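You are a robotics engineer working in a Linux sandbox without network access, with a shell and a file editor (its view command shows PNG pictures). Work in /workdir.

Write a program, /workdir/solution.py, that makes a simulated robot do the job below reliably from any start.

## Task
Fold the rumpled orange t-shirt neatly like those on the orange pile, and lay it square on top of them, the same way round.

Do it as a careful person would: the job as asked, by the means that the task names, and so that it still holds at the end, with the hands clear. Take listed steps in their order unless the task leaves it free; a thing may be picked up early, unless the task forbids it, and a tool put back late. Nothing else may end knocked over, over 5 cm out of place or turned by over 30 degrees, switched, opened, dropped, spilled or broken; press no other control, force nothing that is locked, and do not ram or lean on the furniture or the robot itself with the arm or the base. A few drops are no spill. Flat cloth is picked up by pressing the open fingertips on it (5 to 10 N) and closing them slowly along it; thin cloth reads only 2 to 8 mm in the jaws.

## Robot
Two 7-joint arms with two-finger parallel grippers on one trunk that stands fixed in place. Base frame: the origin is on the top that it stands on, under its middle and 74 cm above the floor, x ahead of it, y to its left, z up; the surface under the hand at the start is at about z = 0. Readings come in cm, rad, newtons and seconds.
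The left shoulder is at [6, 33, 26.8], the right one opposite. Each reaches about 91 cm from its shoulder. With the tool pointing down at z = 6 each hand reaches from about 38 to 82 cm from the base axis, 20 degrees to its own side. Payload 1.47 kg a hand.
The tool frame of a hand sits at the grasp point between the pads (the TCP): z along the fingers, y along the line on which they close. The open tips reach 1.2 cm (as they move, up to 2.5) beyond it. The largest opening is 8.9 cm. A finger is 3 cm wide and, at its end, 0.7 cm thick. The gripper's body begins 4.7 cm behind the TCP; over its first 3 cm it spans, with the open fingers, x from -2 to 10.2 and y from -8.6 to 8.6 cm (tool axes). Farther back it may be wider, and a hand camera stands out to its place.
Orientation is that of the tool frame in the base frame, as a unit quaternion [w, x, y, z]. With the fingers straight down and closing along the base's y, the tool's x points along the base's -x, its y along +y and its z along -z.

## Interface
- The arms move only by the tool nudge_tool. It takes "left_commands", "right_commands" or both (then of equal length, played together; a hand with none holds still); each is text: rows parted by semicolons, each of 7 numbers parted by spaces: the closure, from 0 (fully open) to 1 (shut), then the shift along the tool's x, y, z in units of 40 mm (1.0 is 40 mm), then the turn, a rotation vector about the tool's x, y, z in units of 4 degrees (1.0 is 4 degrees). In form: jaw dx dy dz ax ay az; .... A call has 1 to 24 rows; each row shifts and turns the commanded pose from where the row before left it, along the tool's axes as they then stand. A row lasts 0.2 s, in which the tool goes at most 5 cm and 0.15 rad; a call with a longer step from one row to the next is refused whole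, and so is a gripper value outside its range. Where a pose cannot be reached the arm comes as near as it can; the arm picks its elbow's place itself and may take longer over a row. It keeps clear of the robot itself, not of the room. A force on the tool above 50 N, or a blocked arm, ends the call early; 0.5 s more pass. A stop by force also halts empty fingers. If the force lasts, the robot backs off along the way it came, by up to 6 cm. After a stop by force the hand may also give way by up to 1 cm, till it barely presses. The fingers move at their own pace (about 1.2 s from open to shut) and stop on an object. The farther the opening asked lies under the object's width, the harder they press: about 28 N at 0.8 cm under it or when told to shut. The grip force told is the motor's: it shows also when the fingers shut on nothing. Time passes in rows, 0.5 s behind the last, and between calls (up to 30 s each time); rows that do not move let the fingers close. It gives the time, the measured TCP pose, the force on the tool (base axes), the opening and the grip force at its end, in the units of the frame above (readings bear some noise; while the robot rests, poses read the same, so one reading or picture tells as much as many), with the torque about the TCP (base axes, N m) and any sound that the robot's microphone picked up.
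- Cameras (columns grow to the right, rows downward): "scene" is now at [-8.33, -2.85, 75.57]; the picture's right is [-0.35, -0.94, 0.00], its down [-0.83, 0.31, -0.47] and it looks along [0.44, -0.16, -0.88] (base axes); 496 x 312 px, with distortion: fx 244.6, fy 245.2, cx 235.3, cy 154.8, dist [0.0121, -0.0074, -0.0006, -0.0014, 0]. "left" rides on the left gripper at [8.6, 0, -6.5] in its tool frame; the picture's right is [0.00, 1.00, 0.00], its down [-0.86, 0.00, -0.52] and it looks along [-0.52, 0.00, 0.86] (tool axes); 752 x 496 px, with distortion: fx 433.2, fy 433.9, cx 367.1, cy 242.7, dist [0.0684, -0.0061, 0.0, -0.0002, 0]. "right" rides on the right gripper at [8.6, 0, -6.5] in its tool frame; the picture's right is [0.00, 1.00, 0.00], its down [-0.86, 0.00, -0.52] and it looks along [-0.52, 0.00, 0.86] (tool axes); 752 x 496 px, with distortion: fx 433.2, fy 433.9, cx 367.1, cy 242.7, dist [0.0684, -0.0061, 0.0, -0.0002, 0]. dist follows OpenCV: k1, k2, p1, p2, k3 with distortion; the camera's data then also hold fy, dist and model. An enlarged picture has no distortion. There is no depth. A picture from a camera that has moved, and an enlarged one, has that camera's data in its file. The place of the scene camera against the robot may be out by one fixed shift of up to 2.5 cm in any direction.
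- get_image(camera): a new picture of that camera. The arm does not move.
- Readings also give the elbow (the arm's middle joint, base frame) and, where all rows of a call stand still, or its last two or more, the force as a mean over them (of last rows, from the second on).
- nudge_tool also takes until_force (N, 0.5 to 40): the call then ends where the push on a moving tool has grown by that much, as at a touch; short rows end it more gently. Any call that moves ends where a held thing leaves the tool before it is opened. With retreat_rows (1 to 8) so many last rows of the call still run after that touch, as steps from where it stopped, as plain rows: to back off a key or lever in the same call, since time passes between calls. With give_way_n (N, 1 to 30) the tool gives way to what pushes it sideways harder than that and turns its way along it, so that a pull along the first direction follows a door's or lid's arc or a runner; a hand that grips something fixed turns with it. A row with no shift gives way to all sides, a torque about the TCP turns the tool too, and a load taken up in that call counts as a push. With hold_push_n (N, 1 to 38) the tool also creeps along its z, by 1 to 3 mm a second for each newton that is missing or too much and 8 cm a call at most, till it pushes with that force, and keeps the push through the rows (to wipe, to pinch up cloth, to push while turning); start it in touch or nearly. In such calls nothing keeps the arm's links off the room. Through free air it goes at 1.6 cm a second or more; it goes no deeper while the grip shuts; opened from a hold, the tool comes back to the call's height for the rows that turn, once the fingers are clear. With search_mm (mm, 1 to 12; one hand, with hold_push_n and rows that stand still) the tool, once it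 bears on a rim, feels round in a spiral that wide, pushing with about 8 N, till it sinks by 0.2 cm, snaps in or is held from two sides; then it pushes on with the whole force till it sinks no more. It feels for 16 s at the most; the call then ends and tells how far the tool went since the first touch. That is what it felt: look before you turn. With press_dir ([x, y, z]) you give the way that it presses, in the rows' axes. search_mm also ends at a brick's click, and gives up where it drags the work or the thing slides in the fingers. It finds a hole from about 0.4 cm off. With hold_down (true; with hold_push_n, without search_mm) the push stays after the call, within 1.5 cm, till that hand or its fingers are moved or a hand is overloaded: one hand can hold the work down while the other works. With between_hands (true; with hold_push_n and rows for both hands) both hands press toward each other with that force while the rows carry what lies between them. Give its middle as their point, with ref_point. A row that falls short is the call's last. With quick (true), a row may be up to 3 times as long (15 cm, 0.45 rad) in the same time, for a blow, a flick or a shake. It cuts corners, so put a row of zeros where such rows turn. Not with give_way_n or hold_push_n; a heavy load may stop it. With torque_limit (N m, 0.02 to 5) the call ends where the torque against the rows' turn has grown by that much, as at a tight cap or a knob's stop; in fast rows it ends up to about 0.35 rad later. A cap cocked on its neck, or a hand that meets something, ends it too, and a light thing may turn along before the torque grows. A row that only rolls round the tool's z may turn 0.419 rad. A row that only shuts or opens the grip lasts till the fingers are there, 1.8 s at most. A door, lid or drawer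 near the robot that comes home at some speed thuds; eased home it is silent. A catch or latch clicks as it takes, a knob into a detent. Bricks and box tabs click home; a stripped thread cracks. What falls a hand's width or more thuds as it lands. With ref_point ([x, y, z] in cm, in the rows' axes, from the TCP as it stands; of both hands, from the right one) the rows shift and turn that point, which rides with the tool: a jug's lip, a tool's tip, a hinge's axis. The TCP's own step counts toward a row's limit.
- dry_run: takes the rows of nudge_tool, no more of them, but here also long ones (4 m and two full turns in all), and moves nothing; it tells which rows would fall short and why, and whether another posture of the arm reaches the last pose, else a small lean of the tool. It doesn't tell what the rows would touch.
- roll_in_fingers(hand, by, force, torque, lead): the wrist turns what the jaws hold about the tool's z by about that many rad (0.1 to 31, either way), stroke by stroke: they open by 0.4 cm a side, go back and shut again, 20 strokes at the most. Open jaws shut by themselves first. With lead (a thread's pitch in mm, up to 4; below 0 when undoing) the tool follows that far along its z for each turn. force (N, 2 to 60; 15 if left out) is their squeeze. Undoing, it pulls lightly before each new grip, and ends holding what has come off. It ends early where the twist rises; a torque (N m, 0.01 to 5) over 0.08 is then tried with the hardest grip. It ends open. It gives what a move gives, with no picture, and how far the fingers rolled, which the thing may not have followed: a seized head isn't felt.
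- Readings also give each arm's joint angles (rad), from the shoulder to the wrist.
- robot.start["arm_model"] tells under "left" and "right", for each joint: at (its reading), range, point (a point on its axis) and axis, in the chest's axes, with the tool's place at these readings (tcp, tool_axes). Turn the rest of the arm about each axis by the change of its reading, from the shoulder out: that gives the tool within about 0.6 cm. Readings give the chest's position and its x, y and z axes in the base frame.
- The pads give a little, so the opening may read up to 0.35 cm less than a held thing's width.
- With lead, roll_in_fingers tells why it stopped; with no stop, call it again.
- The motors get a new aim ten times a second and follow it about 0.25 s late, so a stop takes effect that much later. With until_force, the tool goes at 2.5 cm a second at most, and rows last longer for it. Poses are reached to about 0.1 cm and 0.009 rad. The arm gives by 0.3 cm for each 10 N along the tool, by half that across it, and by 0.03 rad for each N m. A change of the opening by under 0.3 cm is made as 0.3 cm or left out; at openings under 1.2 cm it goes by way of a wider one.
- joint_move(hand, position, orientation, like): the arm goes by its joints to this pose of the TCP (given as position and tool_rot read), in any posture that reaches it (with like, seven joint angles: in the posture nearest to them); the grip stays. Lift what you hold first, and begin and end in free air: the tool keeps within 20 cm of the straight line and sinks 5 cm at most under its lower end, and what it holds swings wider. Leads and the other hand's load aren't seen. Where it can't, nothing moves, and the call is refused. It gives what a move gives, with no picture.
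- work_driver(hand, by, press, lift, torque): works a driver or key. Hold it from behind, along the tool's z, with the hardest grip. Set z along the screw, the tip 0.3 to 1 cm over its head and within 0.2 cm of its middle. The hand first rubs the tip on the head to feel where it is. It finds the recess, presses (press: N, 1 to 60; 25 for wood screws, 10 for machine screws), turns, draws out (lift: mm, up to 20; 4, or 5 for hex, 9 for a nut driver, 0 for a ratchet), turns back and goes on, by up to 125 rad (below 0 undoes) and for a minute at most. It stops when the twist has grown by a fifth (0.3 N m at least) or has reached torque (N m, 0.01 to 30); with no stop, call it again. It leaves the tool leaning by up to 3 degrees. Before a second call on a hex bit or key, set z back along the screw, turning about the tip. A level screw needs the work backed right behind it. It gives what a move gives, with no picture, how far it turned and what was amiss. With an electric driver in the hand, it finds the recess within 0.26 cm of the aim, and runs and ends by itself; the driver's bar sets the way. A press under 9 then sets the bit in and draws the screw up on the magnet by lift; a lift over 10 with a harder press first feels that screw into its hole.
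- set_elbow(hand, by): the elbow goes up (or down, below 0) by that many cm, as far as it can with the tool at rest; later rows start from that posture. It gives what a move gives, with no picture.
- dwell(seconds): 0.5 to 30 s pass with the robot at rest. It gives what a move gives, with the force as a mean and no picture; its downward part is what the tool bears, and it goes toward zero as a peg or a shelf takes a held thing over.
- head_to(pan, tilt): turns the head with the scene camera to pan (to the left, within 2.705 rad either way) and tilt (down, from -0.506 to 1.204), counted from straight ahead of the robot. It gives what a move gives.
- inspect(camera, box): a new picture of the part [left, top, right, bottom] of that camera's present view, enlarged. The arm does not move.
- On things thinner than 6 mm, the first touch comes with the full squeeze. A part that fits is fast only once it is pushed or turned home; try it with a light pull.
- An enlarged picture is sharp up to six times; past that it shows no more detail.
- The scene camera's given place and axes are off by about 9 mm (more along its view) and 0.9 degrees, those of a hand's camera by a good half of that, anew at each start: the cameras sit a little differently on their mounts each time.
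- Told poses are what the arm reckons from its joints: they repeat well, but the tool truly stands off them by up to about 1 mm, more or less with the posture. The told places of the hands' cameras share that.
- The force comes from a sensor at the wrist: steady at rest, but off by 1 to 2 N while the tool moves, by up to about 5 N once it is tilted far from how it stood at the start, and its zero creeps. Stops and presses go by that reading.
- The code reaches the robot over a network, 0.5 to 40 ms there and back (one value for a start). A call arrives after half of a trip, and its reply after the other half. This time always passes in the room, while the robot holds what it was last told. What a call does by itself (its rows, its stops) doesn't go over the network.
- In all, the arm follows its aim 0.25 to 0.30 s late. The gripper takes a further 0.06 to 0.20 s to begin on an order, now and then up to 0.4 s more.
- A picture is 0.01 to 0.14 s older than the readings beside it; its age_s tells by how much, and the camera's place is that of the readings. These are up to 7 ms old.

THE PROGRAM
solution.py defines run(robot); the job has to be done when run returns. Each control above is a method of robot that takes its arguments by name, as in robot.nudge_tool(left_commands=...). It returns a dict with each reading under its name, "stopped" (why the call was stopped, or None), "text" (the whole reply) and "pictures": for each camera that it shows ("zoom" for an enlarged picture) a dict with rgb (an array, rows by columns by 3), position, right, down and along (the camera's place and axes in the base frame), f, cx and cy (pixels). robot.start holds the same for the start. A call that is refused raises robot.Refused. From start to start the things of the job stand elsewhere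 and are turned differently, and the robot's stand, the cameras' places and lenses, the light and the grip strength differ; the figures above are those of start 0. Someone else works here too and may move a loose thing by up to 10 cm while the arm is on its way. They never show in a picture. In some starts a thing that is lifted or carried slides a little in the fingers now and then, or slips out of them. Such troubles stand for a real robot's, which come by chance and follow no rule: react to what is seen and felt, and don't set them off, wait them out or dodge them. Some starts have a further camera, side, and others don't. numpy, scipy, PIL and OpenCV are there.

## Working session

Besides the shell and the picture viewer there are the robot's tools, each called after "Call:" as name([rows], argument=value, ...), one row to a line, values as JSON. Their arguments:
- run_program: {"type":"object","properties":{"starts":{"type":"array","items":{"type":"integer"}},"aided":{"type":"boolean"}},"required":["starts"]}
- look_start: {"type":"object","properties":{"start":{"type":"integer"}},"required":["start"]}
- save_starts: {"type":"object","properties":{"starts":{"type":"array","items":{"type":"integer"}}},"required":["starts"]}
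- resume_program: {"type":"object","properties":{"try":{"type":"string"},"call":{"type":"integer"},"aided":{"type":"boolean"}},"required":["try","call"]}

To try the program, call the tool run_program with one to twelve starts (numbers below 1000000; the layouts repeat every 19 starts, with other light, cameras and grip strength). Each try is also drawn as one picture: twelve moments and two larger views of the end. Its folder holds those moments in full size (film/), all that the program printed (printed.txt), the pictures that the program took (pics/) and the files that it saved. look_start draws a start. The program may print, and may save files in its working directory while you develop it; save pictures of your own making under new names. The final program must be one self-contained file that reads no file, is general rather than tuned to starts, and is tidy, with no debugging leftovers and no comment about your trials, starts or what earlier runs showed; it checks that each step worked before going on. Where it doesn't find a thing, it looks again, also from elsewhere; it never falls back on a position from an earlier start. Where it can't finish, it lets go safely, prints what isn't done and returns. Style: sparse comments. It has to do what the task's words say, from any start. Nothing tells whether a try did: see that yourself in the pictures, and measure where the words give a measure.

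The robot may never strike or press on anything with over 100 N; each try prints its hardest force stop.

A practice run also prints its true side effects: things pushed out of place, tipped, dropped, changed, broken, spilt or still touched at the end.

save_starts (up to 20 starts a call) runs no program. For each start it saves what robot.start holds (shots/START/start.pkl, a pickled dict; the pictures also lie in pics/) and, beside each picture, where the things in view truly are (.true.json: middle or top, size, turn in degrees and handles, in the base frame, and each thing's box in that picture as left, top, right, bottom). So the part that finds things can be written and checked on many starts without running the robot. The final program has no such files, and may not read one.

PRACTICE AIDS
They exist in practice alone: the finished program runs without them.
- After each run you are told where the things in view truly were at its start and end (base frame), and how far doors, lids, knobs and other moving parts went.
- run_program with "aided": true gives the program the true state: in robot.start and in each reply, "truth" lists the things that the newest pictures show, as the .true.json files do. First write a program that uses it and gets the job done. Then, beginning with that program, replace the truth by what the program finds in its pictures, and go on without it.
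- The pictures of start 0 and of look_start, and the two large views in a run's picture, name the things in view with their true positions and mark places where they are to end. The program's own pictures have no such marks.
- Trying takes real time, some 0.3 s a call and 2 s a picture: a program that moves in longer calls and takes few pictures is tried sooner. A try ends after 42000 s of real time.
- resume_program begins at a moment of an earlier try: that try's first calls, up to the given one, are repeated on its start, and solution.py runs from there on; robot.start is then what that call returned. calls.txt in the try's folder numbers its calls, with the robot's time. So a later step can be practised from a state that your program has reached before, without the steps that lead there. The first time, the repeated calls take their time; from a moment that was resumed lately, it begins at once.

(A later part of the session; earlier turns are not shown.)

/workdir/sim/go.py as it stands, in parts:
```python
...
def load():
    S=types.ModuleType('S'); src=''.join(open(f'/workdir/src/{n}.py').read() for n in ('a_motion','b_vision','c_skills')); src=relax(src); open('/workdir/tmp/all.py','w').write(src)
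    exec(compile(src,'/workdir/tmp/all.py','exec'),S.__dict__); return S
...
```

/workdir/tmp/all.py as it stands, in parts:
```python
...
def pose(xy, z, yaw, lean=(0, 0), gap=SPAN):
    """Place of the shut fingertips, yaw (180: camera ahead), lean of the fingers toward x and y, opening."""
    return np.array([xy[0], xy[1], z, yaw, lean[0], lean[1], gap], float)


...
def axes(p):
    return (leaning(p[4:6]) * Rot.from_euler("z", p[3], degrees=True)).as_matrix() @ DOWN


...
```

View /workdir/tmp/m.png

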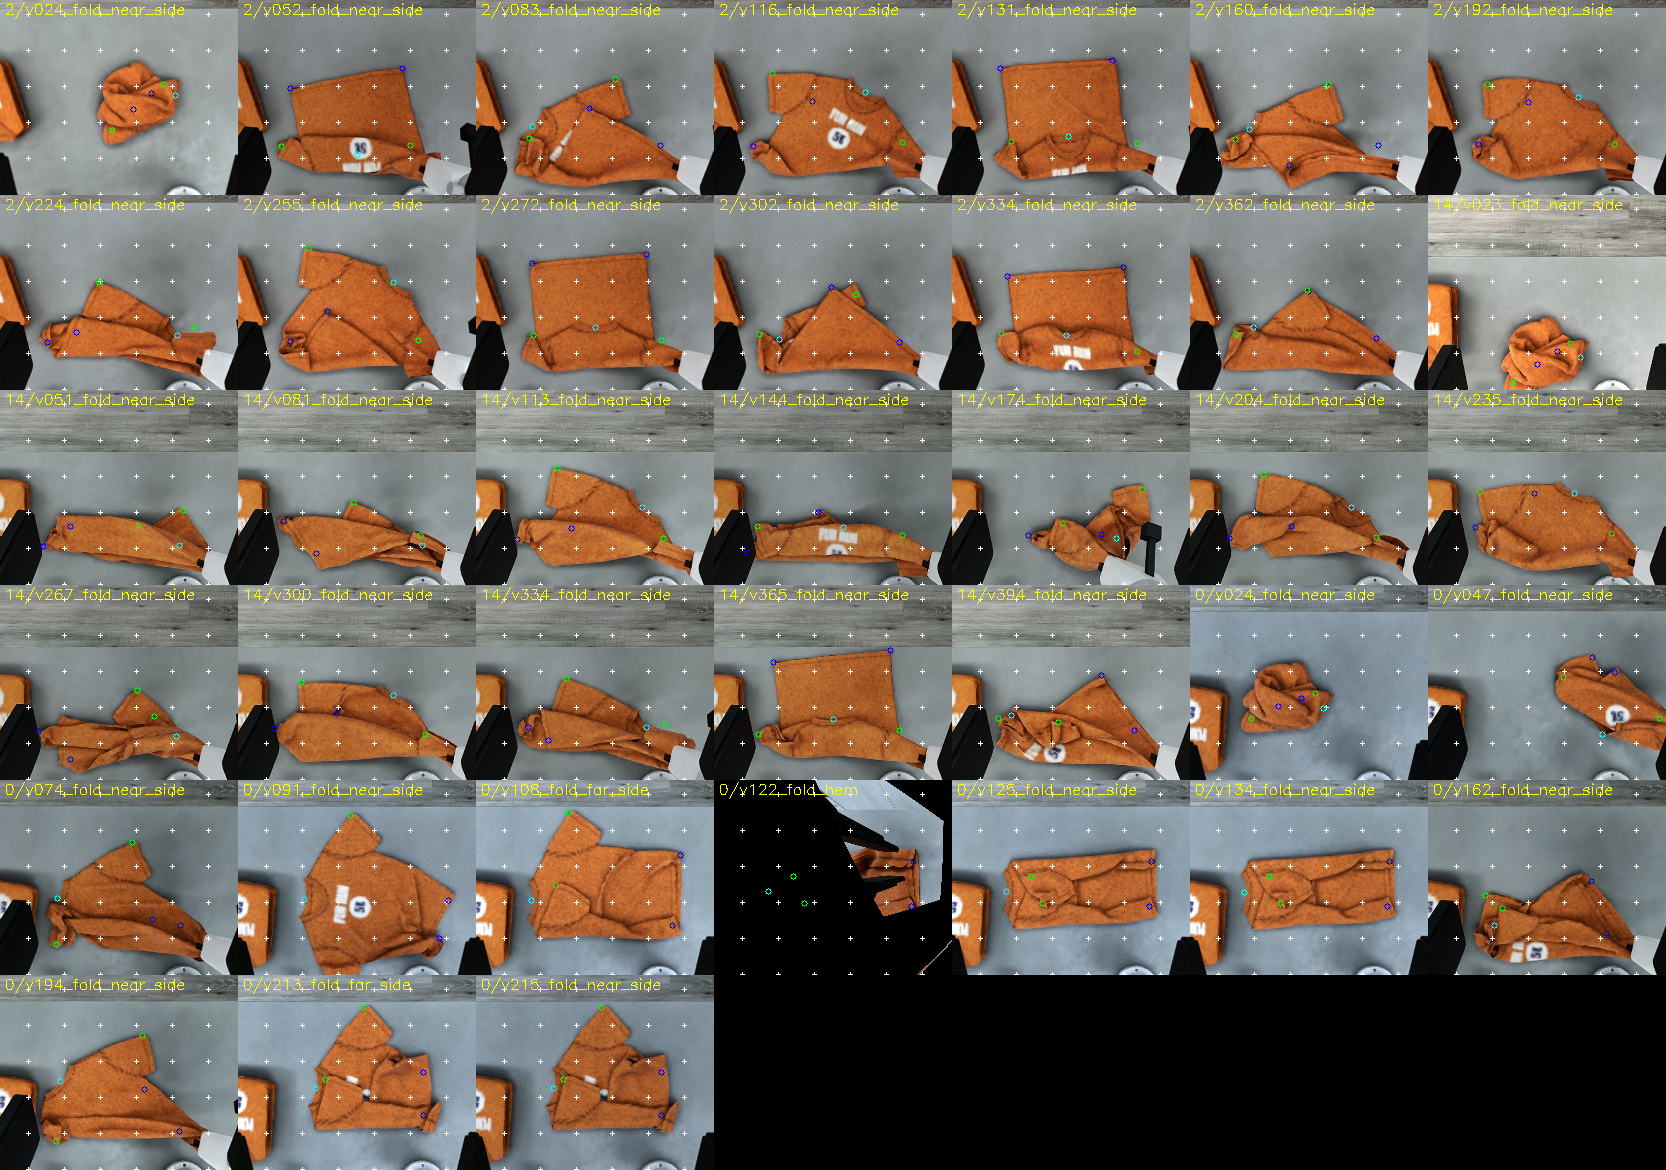

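```bash
cd /workdir; grep -n -B14 -A1 -m1 "SETBACK stopped" runs/012_start9/log.txt | cut -c1-260; echo; grep -B8 -A1 -m1 "NOTE folded" runs/012_start0/log.txt | cut -c1-300
```

```text
76-   #108 nudge13 t=134.9 r=1847 l[57.1  4.  54.4] F[-0.1 -0.2 -0.4] w0.33 q[ 0.9  0.2 -0.4  1.1 -0.1  1.4 -1. ] r[ 57.3 -26.4  45. ] F[ 0.3 -0.5  0.9] w0.24 q[-0.9 -0.2  1.   1.6  0.1  1.3  1.6] 
77-   #110 nudge12 t=138.5 r=1905 l[29.7  3.7 14.2] F[0.1 0.3 0.7] w0.33 q[ 1.3 -0.3 -0.3  2.7 -0.6  0.7 -0.1] r[ 34.3 -26.3   6.4] F[0.1 0.  0.4] w0.24 q[-0.5 -0.5  0.9  2.9  0.7  0.5  1.4] 
78-   #113 nudge3 t=140.0 r=1932 l[12.2  3.8 12.7] F[-0.4  0.4 -0.2] w0.33 q[ 1.7 -0.4 -0.5  2.7  0.1  0.9 -0.4] r[ 19.7 -25.9   9.8] F[-0.2  0.9 -0.3] w0.24 q[-0.2 -0.9  0.8  3.   0.6  1.3  1.6] 
79-lay_by_side ->  t=140 hem [[45.2, -27.9, 0.9], [19.1, -27.6, 7.7]] sleeves [[11.8, 5.6, 11.0], [53.0, 6.4, 0.3]] neck [27.5, 13.6, 0.2] open 0.9 top 12.1
80-   #115 nudge10 t=142.8 r=1985 l[35.7  3.8  3.4] F[-0.2  0.3  0.3] w0.33 q[ 1.3  0.5 -0.7  2.1  0.7  1.2 -1.4] r[ 25.9 -26.2   3.4] F[-0.8  0.5 -0.6] w0.24 q[-0.7 -0.2  1.   2.8  0.3  0.9  1.6] 
81-   #117 nudge5 t=145.2 r=2014 l[38.3  3.7 11.4] F[-0.3  0.4 -0.2] w3.63 q[ 1.3  0.4 -0.8  2.   0.5  1.3 -1.3] r[ 28.4 -26.2  11.4] F[-0.7  0.5 -0.9] w3.63 q[-0.7 -0.4  0.9  2.6  0.4  1.3  1.5] 
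82-fold_near_side ->  t=145 hem [[45.5, -28.2, 0.9], [26.1, -27.9, 0.7]] sleeves [[36.3, 5.4, 1.4], [54.2, 5.9, 0.3]] neck [28.9, 13.8, 0.2] open 0.74 top 2.4
83-   #119 nudge8 t=147.6 r=2020 l[37.5 34.1 44.2] F[-0.2  0.2 -0.2] w8.88 q[ 0.9 -0.8 -0.5  2.  -0.5  1.7  0.3] r[ 40.4 -14.9  55.2] F[ 0.4 -0.5  1.4] w8.88 q[-0.3 -0.5  0.5  1.6  0.1  1.6  0.3] 
84-NOTE near fold [ 29.8 -28.2] 89.58 0.08 [-9.3 -8.7] [42.6 43.5] 0.0
85-   #121 nudge10 t=150.4 r=2028 l[54.1  4.8  4.7] F[0.  0.1 0.2] w4.44 q[ 1.2  0.7 -0.7  1.8  0.6  0.8 -1.4] r[ 45.8 -26.6   4.8] F[-0.1  0.1  0.2] w4.41 q[-0.8  0.2  0.9  2.5 -0.3  0.6  2. ] 
86-   #122 nudge4 t=151.8 r=2045 l[54.   4.6  2.6] F[-0.9  0.7  3.7] w4.44 q[ 1.1  0.7 -0.7  1.8  0.6  0.8 -1.5] r[ 46.  -26.6   2.6] F[-0.3  0.5  4.8] w4.41 q[-0.7  0.3  0.8  2.5 -0.4  0.5  2.1] 
87-   #123 nudge5 t=153.4 r=2074 l[52.   4.6  2.7] F[ 0.9 -0.3  7.9] w0.27 q[ 1.2  0.6 -0.7  1.9  0.6  0.7 -1.4] r[ 44.  -26.5   2.7] F[ 1.2  0.2 10. ] w0.24 q[-0.7  0.2  0.8  2.5 -0.4  0.5  2. ] 
88-   #125 nudge13 t=155.8 r=2129 l[52.1  4.5  2.8] F[-0.6  0.2  1.3] w0.27 q[ 1.2  0.6 -0.7  1.9  0.6  0.7 -1.4] r[ 43.9 -26.7   2.8] F[-0.2  0.   1.5] w0.24 q[-1.3  1.4  1.6  2.4 -1.5  1.5  2.7] stopped in row 2 (right hand): the arm was blocked (forearm on 
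89-fold_far_side -> FAIL t=156 hem [[43.9, -28.2, 1.3], [26.3, -27.2, 0.7]] sleeves [[38.7, 5.1, 1.4], [52.2, 5.9, 1.2]] neck [31.7, 14.1, 0.2] open 0.71 top 2.4
90:NOTE SETBACK stopped in row 2 (right hand): the arm was blocked (forearm on something outside); the commanded pose is now the measured one
91-   #127 nudge5 t=157.5 r=2160 l[52.   4.5 10.7] F[-0.2  0.   0.2] w3.6 q[ 1.3  0.5 -0.8  1.9  0.5  0.9 -1.4] r[ 43.9 -26.7   2.8] F[-0.3  0.2  1.5] w0.24 q[-1.3  1.4  1.6  2.4 -1.5  1.5  2.7] 

   #111 nudge2 t=135.9 r=1752 l[54.1 -9.5  2.6] F[-0.7  0.5  6.6] w4.45 q[ 0.6  0.8  0.2  1.4 -0.2  0.9 -0.9] r[ 44.4 -37.8   2.5] F[-2.6 -0.3 10.3] w4.52 q[-0.8  0.2  0.6  2.5 -0.3  0.5  1.7] 
   #112 nudge5 t=137.9 r=1786 l[52.1 -9.3  2.7] F[ 1.7  0.4 11. ] w0.36 q[ 0.6  0.8  0.2  1.5 -0.2  0.8 -0.9] r[ 42.5 -37.6   2.7] F[ 2.3 -0.5 12.6] w0.29 q[-0.8  0.1  0.7  2.6 -0.2  0.4  1.6] 
   #114 nudge14 t=142.9 r=1876 l[31.5 -8.8  3.4] F[0.  1.3 0.2] w0.36 q[ 1.1  0.3  0.1  2.3 -0.9  0.5  0.2] r[ 39.8 -37.5   3.4] F[ 0.  -0.3  0.4] w0.29 q[-2.2 -0.2  1.8  2.9 -1.  -0.4  2.3] 
   #116 nudge5 t=144.8 r=1903 l[29.  -8.7  8.8] F[-0.8  0.7 -0.1] w3.56 q[ 1.1  0.2  0.1  2.3 -0.8  0.6  0.1] r[ 37.6 -37.5   8. ] F[-0.3 -0.4  0.3] w3.56 q[-2.  -0.9  1.4  2.7 -1.6 -1.   3.1]  right hand out of reach, approached as far as the arm can: row 4 (row 4: joint 7 at its end (1 is at the s
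fold_far_side ->  t=145 hem [[41.5, -37.5, 1.1], [28.8, -36.8, 1.1]] sleeves [[37.1, -4.1, 1.0], [29.8, -7.2, 2.4]] neck [33.0, 2.9, 0.2] open 0.54 top 3.4
   #118 nudge8 t=145.5 r=1905 l[29.  -8.7  8.8] F[-0.9  1.  -0.2] w3.56 q[ 1.1  0.2  0.1  2.3 -0.8  0.6  0.1] r[ 37.6 -37.5   8. ] F[-0.3 -0.4  0.1] w3.56 q[-2.  -0.9  1.4  2.7 -1.6 -1.   3.1] stopped in row 1 (left hand): the arm was blocked (arm near the other arm); the commanded pose is now the m
   #120 joint1 t=146.5 r=1908 l[29.  -8.7  8.8] F[-0.5  0.9 -0.2] w3.56 q[ 0.9  0.2  0.3  2.3 -0.8  0.6  0.1] r[ 37.6 -37.5   8. ] F[-0.4 -0.4  0.2] w3.56 q[-2.  -0.9  1.4  2.7 -1.6 -1.   3.1] 
   #121 joint1 t=150.8 r=1917 l[29.  -8.7  8.8] F[-0.5  0.9 -0.2] w3.56 q[ 0.9  0.2  0.3  2.3 -0.8  0.6  0.1] r[ 37.5 -37.5   8. ] F[-0.3 -0.4  0.1] w3.56 q[-0.8 -0.5  0.9  2.9  1.2  0.4  0.6] 
NOTE folded [ 35.6 -29.9] 92.05 [18.  18.1] 0.49
fold_hem -> FAIL t=151 hem [[41.5, -37.5, 1.1], [28.8, -36.8, 1.1]] sleeves [[37.1, -4.1, 1.0], [29.8, -7.2, 2.4]] neck [33.0, 2.9, 0.2] open 0.54 top 3.4
```

```bash
cd /workdir; cat lg.py lq.py | head -40; cat kin.py | head -70
```

```text
import sys,re
# lg.py run start from to
r,a,b=sys.argv[1],int(sys.argv[2]),int(sys.argv[3]); on=a<=1
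for l in open(f'/workdir/runs/{r}/log.txt'):
    m=re.match(r'   #(\d+) ',l)
    if m:
        on=a<=int(m.group(1))<=b
        l=re.sub(r' q\[[^\]]*\]','',l) if len(sys.argv)<5 else l
        l=re.sub(r'\[\s+','[',re.sub(r'\s+',' ',l)).replace('the force on the tool changed by as much as was asked','FORCE').replace('stopped in row','stop').replace('nudge','n')
        l=re.sub(r'; the com.*','',l); l=re.sub(r'(\d)\. ',r'\1 ',l); l=re.sub(r'(\d)\.\]',r'\1]',l); l=re.sub(r' r=\d+','',l)
        if on: print(l[:230])
    elif on: print(l[:60].split(' hem')[0].rstrip())
import sys,re
# compact joint log
for r in sys.argv[1:]:
    print('==',r)
    for l in open(f'/workdir/runs/{r}/log.txt'):
        if l.startswith('   #'):
            l=re.sub(r' F\[[^\]]*\]','',l); l=re.sub(r' w[\d.]+','',l); l=re.sub(r' r=\d+','',l)
            l=re.sub(r'\[\s+','[',re.sub(r'\s+',' ',l)); l=re.sub(r'(\d)\.([ \]])',r'\1\2',l); l=l.replace('nudge','n').replace('0.','.') if 0 else l.replace('nudge','n')
            print(l[:260])
        elif '->' in l or 'REFUSED' in l: print(l.split(' hem')[0].rstrip()[:200])
import numpy as np, pickle
from scipy.spatial.transform import Rotation as Rot
_m = pickle.load(open('/workdir/shots/1/start.pkl','rb'))['arm_model']
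def rodr(a, t):
    K = np.array([[0,-a[2],a[1]],[a[2],0,-a[0]],[-a[1],a[0],0]])
    return np.eye(3)+np.sin(t)*K+(1-np.cos(t))*K@K
class Arm:
    def __init__(s, h):
        m=_m[h]; s.h=h
        s.at=np.array(m['at']); s.lo,s.hi=np.array(m['range']).T
        s.P=np.array(m['point'])+[0,0,26.8]; s.A=np.array(m['axis']); s.A/=np.linalg.norm(s.A,axis=1)[:,None]
        s.tcp=np.array(m['tcp'])+[0,0,26.8]; s.R=Rot.from_matrix(np.array(m['tool_axes']).T).as_matrix()
    def fk(s,q):
        R=np.eye(3);t=np.zeros(3);P=[];A=[]
        for i in range(7):
            P.append(R@s.P[i]+t);A.append(R@s.A[i])
            Ri=rodr(s.A[i],q[i]-s.at[i]); t=t+R@(s.P[i]-Ri@s.P[i]); R=R@Ri
        return R@s.tcp+t,R@s.R,np.array(P),np.array(A)
    def ik(s,q,p,R,it=25,null=0.0):
        q=np.array(q,float)
        for k in range(it):
            x,S,P,A=s.fk(q)
            e=np.r_[(p-x)/30,Rot.from_matrix(R@S.T).as_rotvec()]
            if np.abs(e).max()<3e-4 and k>1: break
            J=np.vstack([np.cross(A,x-P).T/30,A.T])
            w=np.ones(7)
            for _ in range(2):
                Jw=J*w
                Ji=Jw.T@np.linalg.inv(Jw@Jw.T+1e-3*np.eye(6))
                dq=w*(Ji@e)
                if k<2:
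                    g=np.zeros(7); g[2]=-q[2]*null
                    g+=0.3*(np.clip(s.lo+0.25-q,0,1)-np.clip(q-s.hi+0.25,0,1))
                    dq+=w*((np.eye(7)-Ji@Jw)@g)
                bad=(q+dq>s.hi-0.03)&(dq>0)|(q+dq<s.lo+0.03)&(dq<0)
                if not bad.any(): break
                w[bad]=0.01
            dq*=min(1,0.4/(np.abs(dq).max()+1e-9))
            q=np.clip(q+dq,s.lo+0.03,s.hi-0.03)
        x,S,_,_=s.fk(q)
        return q,np.linalg.norm(p-x),Rot.from_matrix(R@S.T).magnitude()
    def spheres(s,q,width=8.9):
        x,R,P,A=s.fk(q)
        out=[]
        def seg(a,b,r,n):
            for t in np.linspace(0,1,n): out.append([*(a+(b-a)*t),r])
        base=P[0]*[1,1,0]
        seg(base+[0,0,7],P[0],7,4)
        seg(P[0]-A[1]*7,P[0]+A[1]*7,6.5,2)
        seg(P[0],P[2],6.2,5)
        seg(P[3]-A[3]*5,P[3]+A[3]*5,6,2)
        a5=A[4]*np.sign(A[4]@(P[4]-P[3]))
        seg(P[4]-a5*30,P[4],5.2,6)
        seg(P[4]-A[5]*4,P[4]+A[5]*4,5,2)
        seg(x-R[:,2]*25,x-R[:,2]*9,4.6,5)
        out.append([*(x+R@[7.5,0,-8]),3.3]); out.append([*(x+R@[4.5,0,-11]),3.0])
        for sg in (-1,1):
            out.append([*(x+R@[0,sg*(3+width*0.38),-5]),2.2]); out.append([*(x+R@[0,sg*(width/2+0.5),0]),1.2])
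        return np.array(out)
ARM={h:Arm(h) for h in ('left','right')}
def gap(a,b):
    return (np.linalg.norm(a[:,None,:3]-b[None,:,:3],axis=2)-a[:,None,3]-b[None,:,3]).min()
if __name__=='__main__':
    np.set_printoptions(precision=2,suppress=True)
    for h,q in (('left',[0.164,0.508,-0.543,2.464,1.412,2.41,-2.932]),('right',[-1.536,-0.681,0.866,1.127,0.752,2.347,2.92])):
        x,R,P,A=ARM[h].fk(q); print(x)
    for h in ARM:
        x,R,P,A=ARM[h].fk(np.array([0,0,0,np.pi/2,0,np.pi/2,0])); print(x,R,P,A,sep='\n')
```

```bash
cd /workdir; python3 lq.py 012_start7 | awk '/#19[0-9]|#2[0-9][0-9]|->/' | tail -42 | cut -c1-200; python3 lq.py 012_start17 | tail -32 | cut -c1-200
```

```text
lay_by_lowest ->  t=149
take_corner ->  t=166
lay_out ->  t=189
lay_by_lowest ->  t=189
lay_by_side ->  t=210
lay_by_side ->  t=229
 #191 n5 t=234.2 l[43 -3.9 11.3] q[0.9 0.6 -0.3 1.6 0.5 1.4 -1.1] r[33.1 -34.1 11.6] q[-0.3 -0.1 0.3 2.5 0 1.2 1.5] 
fold_near_side ->  t=234
 #193 n8 t=236.5 l[37.4 33.9 44.5] q[0.7 -0.7 -0.4 2 -0.3 1.6 0.2] r[40 -15 55.2] q[0.1 -0.4 0.3 1.6 -0 1.6 0.4] 
 #195 n10 t=239.2 l[58.8 -4.6 4.7] q[0.9 0.8 -0.3 1.4 0.3 1 -1.1] r[50.9 -34.6 4.8] q[-0.3 0.2 0.2 2.3 -0.1 0.6 1.6] 
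 #196 n4 t=240.6 l[58.8 -4.7 2.6] q[0.8 0.9 -0.3 1.4 0.3 0.9 -1.1] r[50.9 -34.6 2.6] q[-0.3 0.3 0.2 2.3 -0.1 0.5 1.6] 
 #197 n2 t=241.5 l[58.9 -4.7 2.6] q[0.8 0.9 -0.3 1.4 0.3 0.9 -1.1] r[50.9 -34.6 2.6] q[-0.3 0.3 0.2 2.3 -0.1 0.5 1.6] 
 #198 n5 t=243.6 l[56.7 -4.8 2.7] q[0.9 0.8 -0.3 1.5 0.3 0.9 -1.1] r[49 -34.7 2.7] q[-0.3 0.3 0.2 2.4 -0.1 0.5 1.6] 
 #200 n14 t=247.0 l[30.1 -4 3.2] q[1.7 0.3 -0.6 2.5 -0.7 0.3 0.2] r[36.5 -34.5 3.5] q[0.1 -0.1 -0 3 0.4 -0.1 1.3] 
 #202 n5 t=249.4 l[27.7 -4 11.1] q[1.8 -0 -0.6 2.5 -0.7 0.6 0.2] r[34.3 -34.4 11.5] q[-0.2 -0.6 0.2 3 0.3 0.6 1.3] 
fold_far_side ->  t=249
 #204 n8 t=251.6 l[37.4 34 44.5] q[1.2 -0.9 -0.6 2 -0.6 1.8 0.4] r[40.1 -15 55.2] q[0.2 -0.4 0.3 1.6 -0.1 1.6 0.4] 
 #205 joint1 t=253.8 l[37.5 34 44.5] q[-0.1 -0.7 0 2 0 1.5 -0.2] r[40.1 -15 55.2] q[0.2 -0.4 0.3 1.6 -0.1 1.6 0.4] 
 #207 n13 t=257.1 l[43.5 -33.6 5.9] q[0.7 1.2 0.5 0.9 -0.1 0.8 -0.6] r[26.8 -36.8 5.4] q[0 -0.5 -0.3 3.1 -0.2 0.7 -0.1] 
 #208 n4 t=258.4 l[43.7 -33.5 3.3] q[0.7 1.2 0.5 0.9 -0.1 0.8 -0.6] r[27.1 -36.7 2.9] q[0 -0.4 -0.3 3.1 -0.2 0.5 -0.1] 
 #209 n2 t=259.4 l[43.7 -33.5 3.2] q[0.7 1.2 0.5 0.9 -0.1 0.8 -0.6] r[27.1 -36.8 2.8] q[0 -0.4 -0.3 3.1 -0.2 0.5 -0.1] 
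 #210 n2 t=260.3 l[43.8 -33.5 3.2] q[0.7 1.2 0.5 0.9 -0.1 0.8 -0.6] r[27 -36.8 2.7] q[0 -0.4 -0.3 3.1 -0.2 0.5 -0.1] 
 #211 n5 t=261.9 l[41.6 -33.7 3.1] q[0.7 1.2 0.5 1 -0.1 0.7 -0.6] r[27.1 -34.7 2.9] q[0.1 -0.4 -0.3 3.1 -0.1 0.5 -0.1] 
 #213 n16 t=265.7 l[40.1 4.3 4.2] q[-0.2 0.4 0.8 2.4 0.5 0.5 -1.5] r[24.8 3.2 3.9] q[0.6 0.5 0.7 2.1 -0.7 1.1 1.7] 
 #215 n5 t=267.4 l[40 6.8 12.2] q[-0.4 0.1 0.8 2.4 0.6 0.8 -1.5] r[24.8 5.7 11.9] q[0.6 0.4 0.8 2 -0.6 1.3 1.6] 
fold_hem ->  t=267
 #217 n7 t=269.5 l[36.6 27 40.5] q[-0.5 -0.5 0.3 2 0.5 1.8 -2 ] r[40.9 -28.2 55.2] q[0.3 -0.5 -0.1 1.7 -0.1 1.6 0.2] 
 #219 n8 t=272.0 l[37.5 34 44.4] q[-1 -0.8 0.5 2 0.4 1.7 -0.7] r[40 -14.9 55.2] q[0.4 -0.4 0.2 1.6 -0.1 1.6 0.5] 
 #220 joint1 t=273.8 l[37.5 33.9 44.3] q[-0.1 -0.6 0 2 0 1.5 -0.2] r[40 -14.9 55.2] q[0.4 -0.4 0.2 1.6 -0.1 1.6 0.5] 
 #222 n11 t=277.2 l[28.4 -14.6 5.8] q[-1.2 -0.9 2.2 1.6 0.4 1.2 1.1] r[43.1 -11.5 5.9] q[0.4 0.3 -0 2.3 0.5 0.8 -0.2] 
 #223 n4 t=278.5 l[28.6 -14.9 3.5] q[-1.2 -0.9 2.2 1.6 0.4 1.2 1.1] r[43.2 -11.4 3.5] q[0.4 0.3 -0 2.3 0.5 0.8 -0.2] 
 #224 n2 t=279.5 l[28.6 -14.9 3.4] q[-1.2 -0.9 2.2 1.6 0.5 1.2 1.1] r[43.3 -11.5 3.4] q[0.4 0.3 -0 2.3 0.6 0.8 -0.3] 
 #225 n5 t=281.1 l[28.1 -12.4 2.9] q[-1.2 -0.9 2.2 1.7 0.5 1.2 1.1] r[43 -8.6 3 ] q[0.4 0.4 0 2.2 0.6 0.8 -0.2] 
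 #227 n16 t=284.8 l[25.9 29.1 29.4] q[0.6 -0.8 -0.4 2.4 -0.1 1.7 -1.4] r[22.8 14.5 28.8] q[0.9 -0 0.2 1.9 0.3 1.1 2.7] 
 #229 n10 t=287.4 l[46.6 24.8 9.3] q[0.6 0.5 -0.6 1.9 0.4 1.4 -1.9] r[43.6 10.2 9.5] q[0.7 0.6 -0 1.6 0.6 1.2 2.1] 
 #231 n5 t=289.5 l[49.1 24.4 17.4] q[0.6 0.5 -0.6 1.7 0.3 1.7 -1.9] r[46.1 9.6 17.3] q[0.7 0.6 -0 1.4 0.5 1.4 2.2] 
stack ->  t=290
 #233 n9 t=292.0 l[36.6 26.9 40.5] q[0.7 -0.6 -0.5 2 0.1 1.7 -1.6] r[41.1 -28.1 55.2] q[0.6 -0.5 -0.2 1.7 -0.3 1.6 0.3] 
check_pile ->  t=292
 #235 n8 t=294.5 l[37.5 34 44.4] q[0.1 -0.7 -0.1 2 -0.1 1.5 -0.1] r[37.7 -37.9 38.4] q[0.6 -0.7 -0.4 2.2 -0.3 1.5 0.2] 
 #236 joint1 t=295.5 l[37.5 34 44.4] q[0.1 -0.7 -0.1 2 -0.1 1.5 -0.1] r[37.7 -37.9 38.4] q[0.3 -0.7 -0.3 2.2 -0.2 1.5 0.1] 
 #237 n8 t=297.7 l[36.6 27 40.5] q[0.7 -0.6 -0.5 2 0.1 1.7 -1.6] r[41 -26.1 55.3] q[0.4 -0.5 -0.1 1.7 -0.2 1.6 0.3] 
 #88 n8 t=156.4 l[37.4 34 44.5] q[0.5 -0.7 -0.3 2 -0.3 1.6 0.1] r[40.1 -14.9 55.3] q[0.2 -0.4 0.2 1.6 -0.1 1.6 0.5] 
 #90 n11 t=159.5 l[59.1 -8.2 4.7] q[0.8 0.9 -0.2 1.2 0.2 1 -1 ] r[50.2 -39 4.8] q[-0.2 0.2 0 2.3 -0 0.6 1.5] 
 #91 n4 t=160.8 l[59.1 -8.1 2.6] q[0.8 0.9 -0.2 1.2 0.2 1 -1 ] r[50.3 -39 2.7] q[-0.2 0.3 0 2.3 -0 0.5 1.5] 
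 #92 n5 t=162.4 l[57 -8.2 2.7] q[0.8 0.9 -0.2 1.4 0.1 0.9 -1 ] r[48.3 -39 2.8] q[-0.2 0.2 0 2.4 -0 0.5 1.5] 
 #93 n12 t=167.5 l[31.4 -8.1 3.6] q[1.5 0.4 -0.4 2.3 -0.7 0.4 0.1] r[40 -38.9 3.4] q[1.6 0.3 -1.5 2.8 1.9 0.3 -0.1] 
 #94 n5 t=169.1 l[28.9 -8 11.6] q[1.6 0.1 -0.4 2.3 -0.6 0.6 0.1] r[37.6 -39 11.4] q[2.1 0.8 -2.2 2.9 1.2 0.7 0.5] 
fold_far_side ->  t=169
 #95 n8 t=171.3 l[37.3 34 44.4] q[1 -0.9 -0.5 2 -0.5 1.7 0.3] r[40.1 -15 55.2] q[2.4 0.7 -2.5 1.6 0.4 1.7 0.1] 
 #96 joint1 t=175.1 l[37.3 34 44.4] q[1 -0.9 -0.5 2 -0.5 1.7 0.3] r[40.2 -15 55.2] q[0.3 -0.4 0.2 1.6 -0.1 1.6 0.5] 
 #98 n13 t=178.5 l[45.4 -37.9 5.7] q[1.1 1.3 -0.4 0.7 1 0.9 -1 ] r[27.5 -40.7 5.5] q[0.1 -0.5 -0.6 3 -0.4 0.6 -0.1] 
 #99 n4 t=179.8 l[45.2 -37.8 3.1] q[1.1 1.3 -0.4 0.7 1 0.9 -1 ] r[27.8 -40.4 2.9] q[0.1 -0.4 -0.7 3 -0.4 0.5 -0.1] 
 #100 n2 t=180.8 l[45.3 -37.8 3 ] q[1.1 1.3 -0.4 0.7 1 0.8 -1 ] r[27.7 -40.4 2.6] q[0.1 -0.4 -0.7 3.1 -0.4 0.5 -0.1] 
 #101 n2 t=181.7 l[45.3 -37.8 3 ] q[1.1 1.3 -0.4 0.7 1 0.8 -1.1] r[27.7 -40.4 2.6] q[0.1 -0.4 -0.7 3.1 -0.4 0.5 -0.1] 
 #102 n5 t=183.2 l[43.2 -38 3.2] q[1.2 1.3 -0.4 0.8 1 0.8 -1.1] r[28 -38.4 2.8] q[0.2 -0.4 -0.6 3.1 -0.4 0.5 -0 ] 
 #103 n16 t=187.0 l[43.2 0.6 4.2] q[1.2 0.5 -0.6 2.1 1.1 0.9 -1.8] r[27 -0.4 4.1] q[0.7 0.4 0.5 2.2 -0.6 1 1.6] 
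 #104 n5 t=188.7 l[43.3 3.1 12.1] q[1.2 0.2 -0.7 2.2 0.8 1 -1.6] r[27.1 2.1 12.1] q[0.7 0.2 0.6 2.1 -0.5 1.2 1.5] 
fold_hem ->  t=189
 #105 n7 t=191.4 l[36.9 26.8 40.5] q[1 -0.7 -0.7 2 -0 1.6 -1.4] r[41 -27.9 55.2] q[0.5 -0.5 -0.2 1.7 -0.2 1.6 0.3] 
 #107 n8 t=194.7 l[37.5 34 44.4] q[0.4 -0.7 -0.2 2 -0.2 1.6 -0 ] r[40.1 -15.1 55.3] q[0.5 -0.4 0.1 1.6 -0.2 1.6 0.6] 
 #109 n11 t=197.5 l[28.3 -17.8 6 ] q[0.9 0.8 0.5 1.5 -0.6 1.4 1.7] r[44.6 -15.6 5.9] q[0.5 0.3 -0.3 2.3 0.6 0.9 -0.3] 
 #110 n4 t=198.9 l[28.1 -17.6 3.6] q[0.9 0.8 0.5 1.5 -0.7 1.3 1.7] r[44.6 -15.5 3.6] q[0.5 0.3 -0.2 2.3 0.6 0.8 -0.3] 
 #111 n2 t=199.8 l[28.1 -17.9 3.4] q[0.9 0.8 0.5 1.5 -0.7 1.3 1.7] r[44.7 -15.6 3.4] q[0.5 0.3 -0.2 2.3 0.6 0.8 -0.3] 
 #112 n5 t=201.4 l[27.8 -14.9 2.9] q[0.8 0.8 0.5 1.7 -0.7 1.2 1.7] r[44.5 -12.8 2.9] q[0.5 0.3 -0.2 2.2 0.7 0.8 -0.3] 
 #113 n14 t=204.7 l[23.4 22.9 28.9] q[0.8 -0.9 -0.4 2.5 0 1.6 -0.7] r[27.1 7 28.7] q[1.1 -0 -0.2 1.9 0.3 1.3 2.1] 
 #114 n9 t=207.1 l[43.2 28.4 9.2] q[0.9 0.5 -1 2.1 0.6 1.4 -1.8] r[47.3 12 9.2] q[0.7 1 -0.1 1 0.5 1.6 1.9] 
 #115 n5 t=209.2 l[45.4 29 17.1] q[0.9 0.4 -1.1 2 0.5 1.6 -1.7] r[49.4 12.4 17.1] q[0.7 0.8 -0.2 1.1 0.5 1.5 1.8] 
stack ->  t=209
 #116 n8 t=211.5 l[37.2 27 40.5] q[1 -0.7 -0.7 2 -0 1.6 -1.4] r[41.1 -28.1 55.2] q[0.8 -0.6 -0.3 1.7 -0.3 1.6 0.4] 
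check_pile ->  t=212
 #118 n8 t=214.0 l[37.5 34 44.4] q[0.4 -0.7 -0.2 2 -0.2 1.6 -0 ] r[37.6 -37.9 38.4] q[0.7 -0.8 -0.5 2.2 -0.4 1.5 0.3] 
 #119 joint1 t=215.1 l[37.6 34 44.4] q[0.4 -0.7 -0.2 2 -0.2 1.6 -0 ] r[37.7 -38 38.4] q[0.3 -0.7 -0.3 2.2 -0.2 1.5 0.1] 
 #120 n8 t=217.2 l[37.2 27 40.5] q[1 -0.7 -0.7 2 -0 1.6 -1.4] r[41 -25.9 55.2] q[0.4 -0.5 -0.1 1.7 -0.2 1.6 0.3] 
```

```bash
cd /workdir; cat > tmp/j6.py <<'E'
import sys; sys.path.insert(0,'/workdir')
import numpy as np, kin, lib
A=kin.ARM['right']
np.set_printoptions(precision=2,suppress=True,linewidth=200)
for z in (1,8,14,25):
  print('z',z)
  for lean in (-20,0,10,20,30):
    row=[]
    for r in (15,20,25,30,35,40,45,50,55,60,65):
        p=lib.pose([6+r,-33],z,180,(lean,0),0); R=lib.axes(p); t=p[:3]-2.43*R[:,2]
        q,e,a=A.ik([0,0,0,2,0,0.8,0],t,R,60)
        row.append(q[5] if e<0.3 else np.nan)
    print(lean,np.array(row))
x,R,P,Ax=A.fk(np.array([0,0,0,np.pi/2,0,np.pi/2,0])); print(P,x); print(A.lo,A.hi)
E
python3 tmp/j6.py; cat lib.py
```

```text
z 1
-20 [0.82 0.8  0.82 0.86 0.91 0.98 1.06 1.16 1.29 1.47  nan]
0 [ nan 1.67 0.44 0.41 0.43 0.48 0.54 0.61 0.7  0.8  0.93]
10 [ nan  nan 1.72 0.16 0.16 0.2  0.26 0.33 0.4  0.5  0.6 ]
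20 [  nan   nan  0.31  0.95 -0.17 -0.12 -0.05  0.02  0.1   0.19  0.29]
30 [  nan   nan   nan   nan -0.78 -0.48 -0.4  -0.31 -0.22 -0.13 -0.03]
z 8
-20 [1.18 1.1  1.08 1.08 1.11 1.16 1.23 1.31 1.43 1.61  nan]
0 [1.94 1.05 0.78 0.71 0.69 0.7  0.74 0.79 0.86 0.95 1.07]
10 [ nan  nan 0.87 0.52 0.46 0.45 0.48 0.52 0.58 0.65 0.74]
20 [ nan  nan  nan 0.53 0.2  0.18 0.19 0.23 0.28 0.35 0.43]
30 [  nan   nan   nan   nan -0.06 -0.14 -0.12 -0.08 -0.03  0.04  0.12]
z 14
-20 [1.43 1.33 1.29 1.27 1.29 1.32 1.38 1.46 1.57 1.79  nan]
0 [1.63 1.19 1.04 0.95 0.9  0.89 0.91 0.95 1.01 1.09 1.21]
10 [1.9  1.63 0.94 0.79 0.7  0.67 0.67 0.69 0.73 0.79 0.88]
20 [ nan  nan 1.66 0.63 0.49 0.42 0.4  0.41 0.45 0.5  0.57]
30 [ nan  nan  nan 1.68 0.35 0.15 0.12 0.12 0.15 0.2  0.26]
z 25
-20 [1.77 1.68 1.63 1.6  1.6  1.62 1.67 1.75 1.9   nan  nan]
0 [1.66 1.51 1.39 1.3  1.25 1.22 1.22 1.25 1.3  1.38 1.53]
10 [1.63 1.44 1.28 1.16 1.07 1.02 1.   1.   1.03 1.08 1.16]
20 [1.63 1.4  1.18 1.01 0.89 0.81 0.76 0.75 0.76 0.79 0.85]
30 [ nan 1.6  1.12 0.88 0.71 0.59 0.52 0.49 0.48 0.5  0.54]
[[  6.   -33.    26.8 ]
 [  6.   -33.    26.8 ]
 [  6.   -33.    56.1 ]
 [ 11.25 -33.    56.1 ]
 [ 45.5  -33.    63.86]
 [ 45.5  -33.    63.86]
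 [ 53.1  -33.    54.15]] [ 53.1  -33.    39.17]
[-3.05 -2.02 -3.05 -0.05 -3.05 -1.66 -3.05] [3.05 2.06 3.05 3.16 3.05 3.11 3.05]
import pickle,glob,sys,numpy as np,cv2
np.set_printoptions(precision=2,suppress=True,linewidth=220)
src=''.join(open(f'/workdir/src/{n}.py').read() for n in ('a_motion','b_vision','c_skills'))
exec(compile(src,'sol','exec'))
class FakeArms(Arms):
    def __init__(s,state): s.state=state
def loadv(f,z=0.5,pile=True,mount=False):
    d=pickle.load(open(f,'rb')); a=FakeArms(d['state']); scr=a.fingers(d.get('hand','right')); j=d.get('job')
    if pile and j and j.get('pile') is not None: scr.append(block(Frame(*j['pile']),j['size']/2+1.3,j['top']+0.3))
    pic=remounted(d['pic'],j['mount'][d['hand']]) if mount else d['pic']
    return d,View(pic,z,scr)
```

```bash
cd /workdir; for s in 0 2 7 9 13 14; do echo "== $s: $(grep -E -- '->' runs/011_start$s/log.txt | awk '{print $1}' | tr '\n' ' ' | cut -c1-420)"; done; python3 ov.py 011 8 3.1 0 2 7 9 13 14; python3 -c "
import cv2; print(cv2.imread('/workdir/tmp/m.png').shape)"
```

```text
== 0: survey NOTE take_tip take_lowest lay_out NOTE take lay_out NOTE take_tip take_lowest lay_out NOTE take lay_out NOTE take lay_by_side fold_near_side fold_far_side fold_hem stack let_go stack let_go stack let_go NOTE take_tip take_lowest lay_out NOTE take lay_out NOTE take_tip take_lowest lay_out NOTE take lay_out NOTE take lay_by_side fold_near_side fold_far_side NOTE take_tip take_lowest lay_out NOTE take_tip take_lo
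== 2: survey NOTE take_tip take_lowest lay_out NOTE take lay_out NOTE take_tip take_lowest lay_out NOTE take lay_by_side fold_near_side fold_far_side fold_hem stack 
== 7: survey NOTE take_tip take_lowest lay_out NOTE take lay_out NOTE take lay_by_side fold_near_side fold_far_side fold_hem stack 
== 9: survey NOTE take_tip take_lowest lay_out NOTE take lay_out NOTE take_tip take_lowest lay_out NOTE take lay_by_side NOTE take_tip take_lowest lay_out NOTE take_tip take_lowest lay_out NOTE take_tip take_lowest lay_out NOTE take lay_out NOTE take_tip take_lowest lay_out NOTE take lay_out NOTE take lay_by_side NOTE take_tip take_lowest lay_out NOTE take lay_out NOTE take_tip take_lowest lay_out NOTE take lay_by_side fol
== 13: survey NOTE take_tip take_lowest lay_out NOTE take lay_out NOTE take_tip take_lowest lay_out NOTE take lay_by_side NOTE take_tip take_lowest lay_out NOTE take lay_by_side NOTE take_tip take_lowest lay_out NOTE take lay_by_side fold_near_side fold_far_side NOTE take lay_by_side NOTE take lay_by_side fold_near_side fold_far_side fold_hem stack 
== 14: survey NOTE take_tip take_lowest fold_near_side NOTE take_tip take_lowest lay_out NOTE take_tip take_lowest fold_near_side take_lowest lay_out NOTE take lay_out NOTE take lay_by_side fold_near_side fold_far_side fold_hem stack 
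(1848, 1640, 3)
```

View /workdir/tmp/m.png

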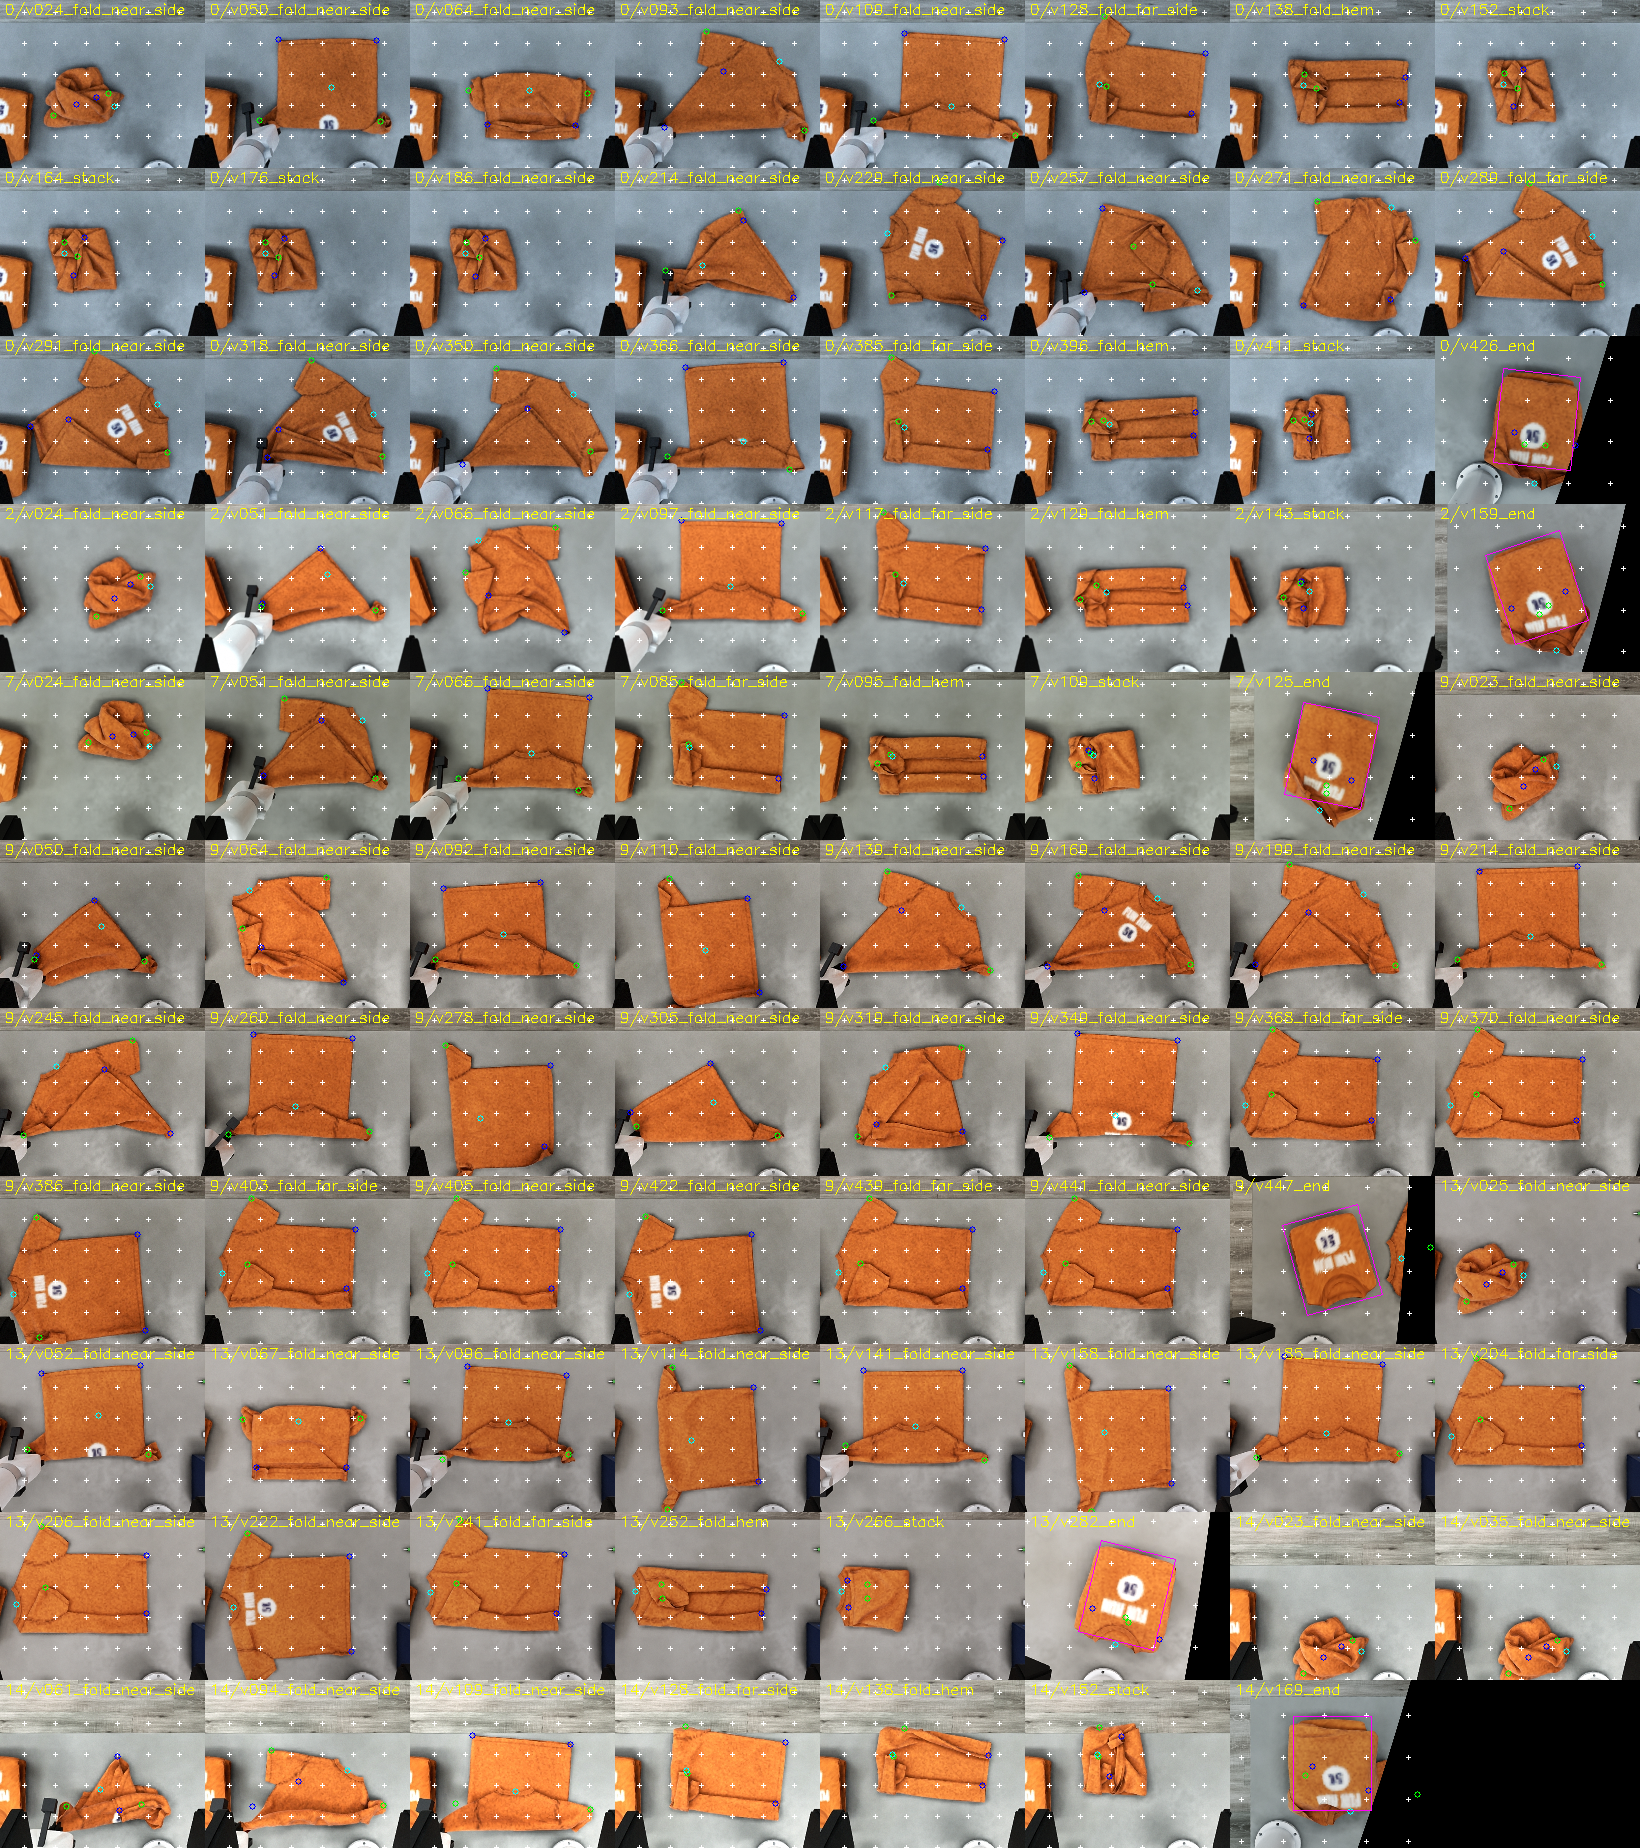

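```bash
cd /workdir; python3 ov.py 012 7 3.6 0:230:999; cat > tmp/pl.py <<'E'
import sys,glob,pickle,numpy as np
for r in sys.argv[1:]:
    last=None
    for f in sorted(glob.glob(f'/workdir/runs/{r}/v*.pkl')):
        d=pickle.load(open(f,'rb'))
        ps=[(t['middle'],t.get('turn',t.get('turned'))) for t in d.get('truth') or [] if t['name'].startswith('folded') and t['middle'][2]>4]
        if ps and ps!=last: print(r,f.split('/')[-1],ps); last=ps
E
python3 tmp/pl.py 012_start17 012_start7 012_start0 012_start14 012_start2| cut -c1-150
```

```text
Traceback (most recent call last):
  File "/workdir/tmp/pl.py", line 6, in <module>
    ps=[(t['middle'],t.get('turn',t.get('turned'))) for t in d.get('truth') or [] if t['name'].startswith('folded') and t['middle'][2]>4]
                                                                                                                        ~^^^^^^^^^^
KeyError: 'middle'
```

```bash
cd /workdir
python3 - <<'E'
import pickle,glob
d=pickle.load(open(sorted(glob.glob('/workdir/runs/012_start17/v*.pkl'))[12],'rb'))
for t in d['truth']: print(t)
E
```

```text
{'name': 'orange t-shirt', 'centre': [23.0, -16.4, 2.8], 'corners': [[40.4, -19.5, 0.2], [22.5, 4.1, 2.4], [11.5, -4.8, 0.6], [25.2, -33.1, 14.5]], 'top_z': 15.7, 'own_corners': [[39.8, -18.9, 0.9], [27.6, -6.2, 2.2], [23.5, 3.1, 1.8], [24.0, -30.3, 13.5]], 'lies_open': 0.41, 'neck': [29.7, -20.8, 0.2]}
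{'name': 'grey plug', 'centre': [35.0, -59.9, 0.6], 'size': [2.0, 1.1, 4.6], 'yaw': 0.0, 'tilt': 90, 'foot_top_z': [0.0, 1.1]}
{'name': 'blue plug', 'centre': [43.6, -60.9, 0.5], 'size': [1.7, 0.9, 4.6], 'yaw': 0.0, 'tilt': 90, 'foot_top_z': [0.0, 0.9]}
{'name': 'green plug', 'centre': [52.1, -58.7, 0.5], 'size': [1.0, 1.0, 5.1], 'yaw': 0.0, 'tilt': 90, 'foot_top_z': [-0.1, 1.1]}
```

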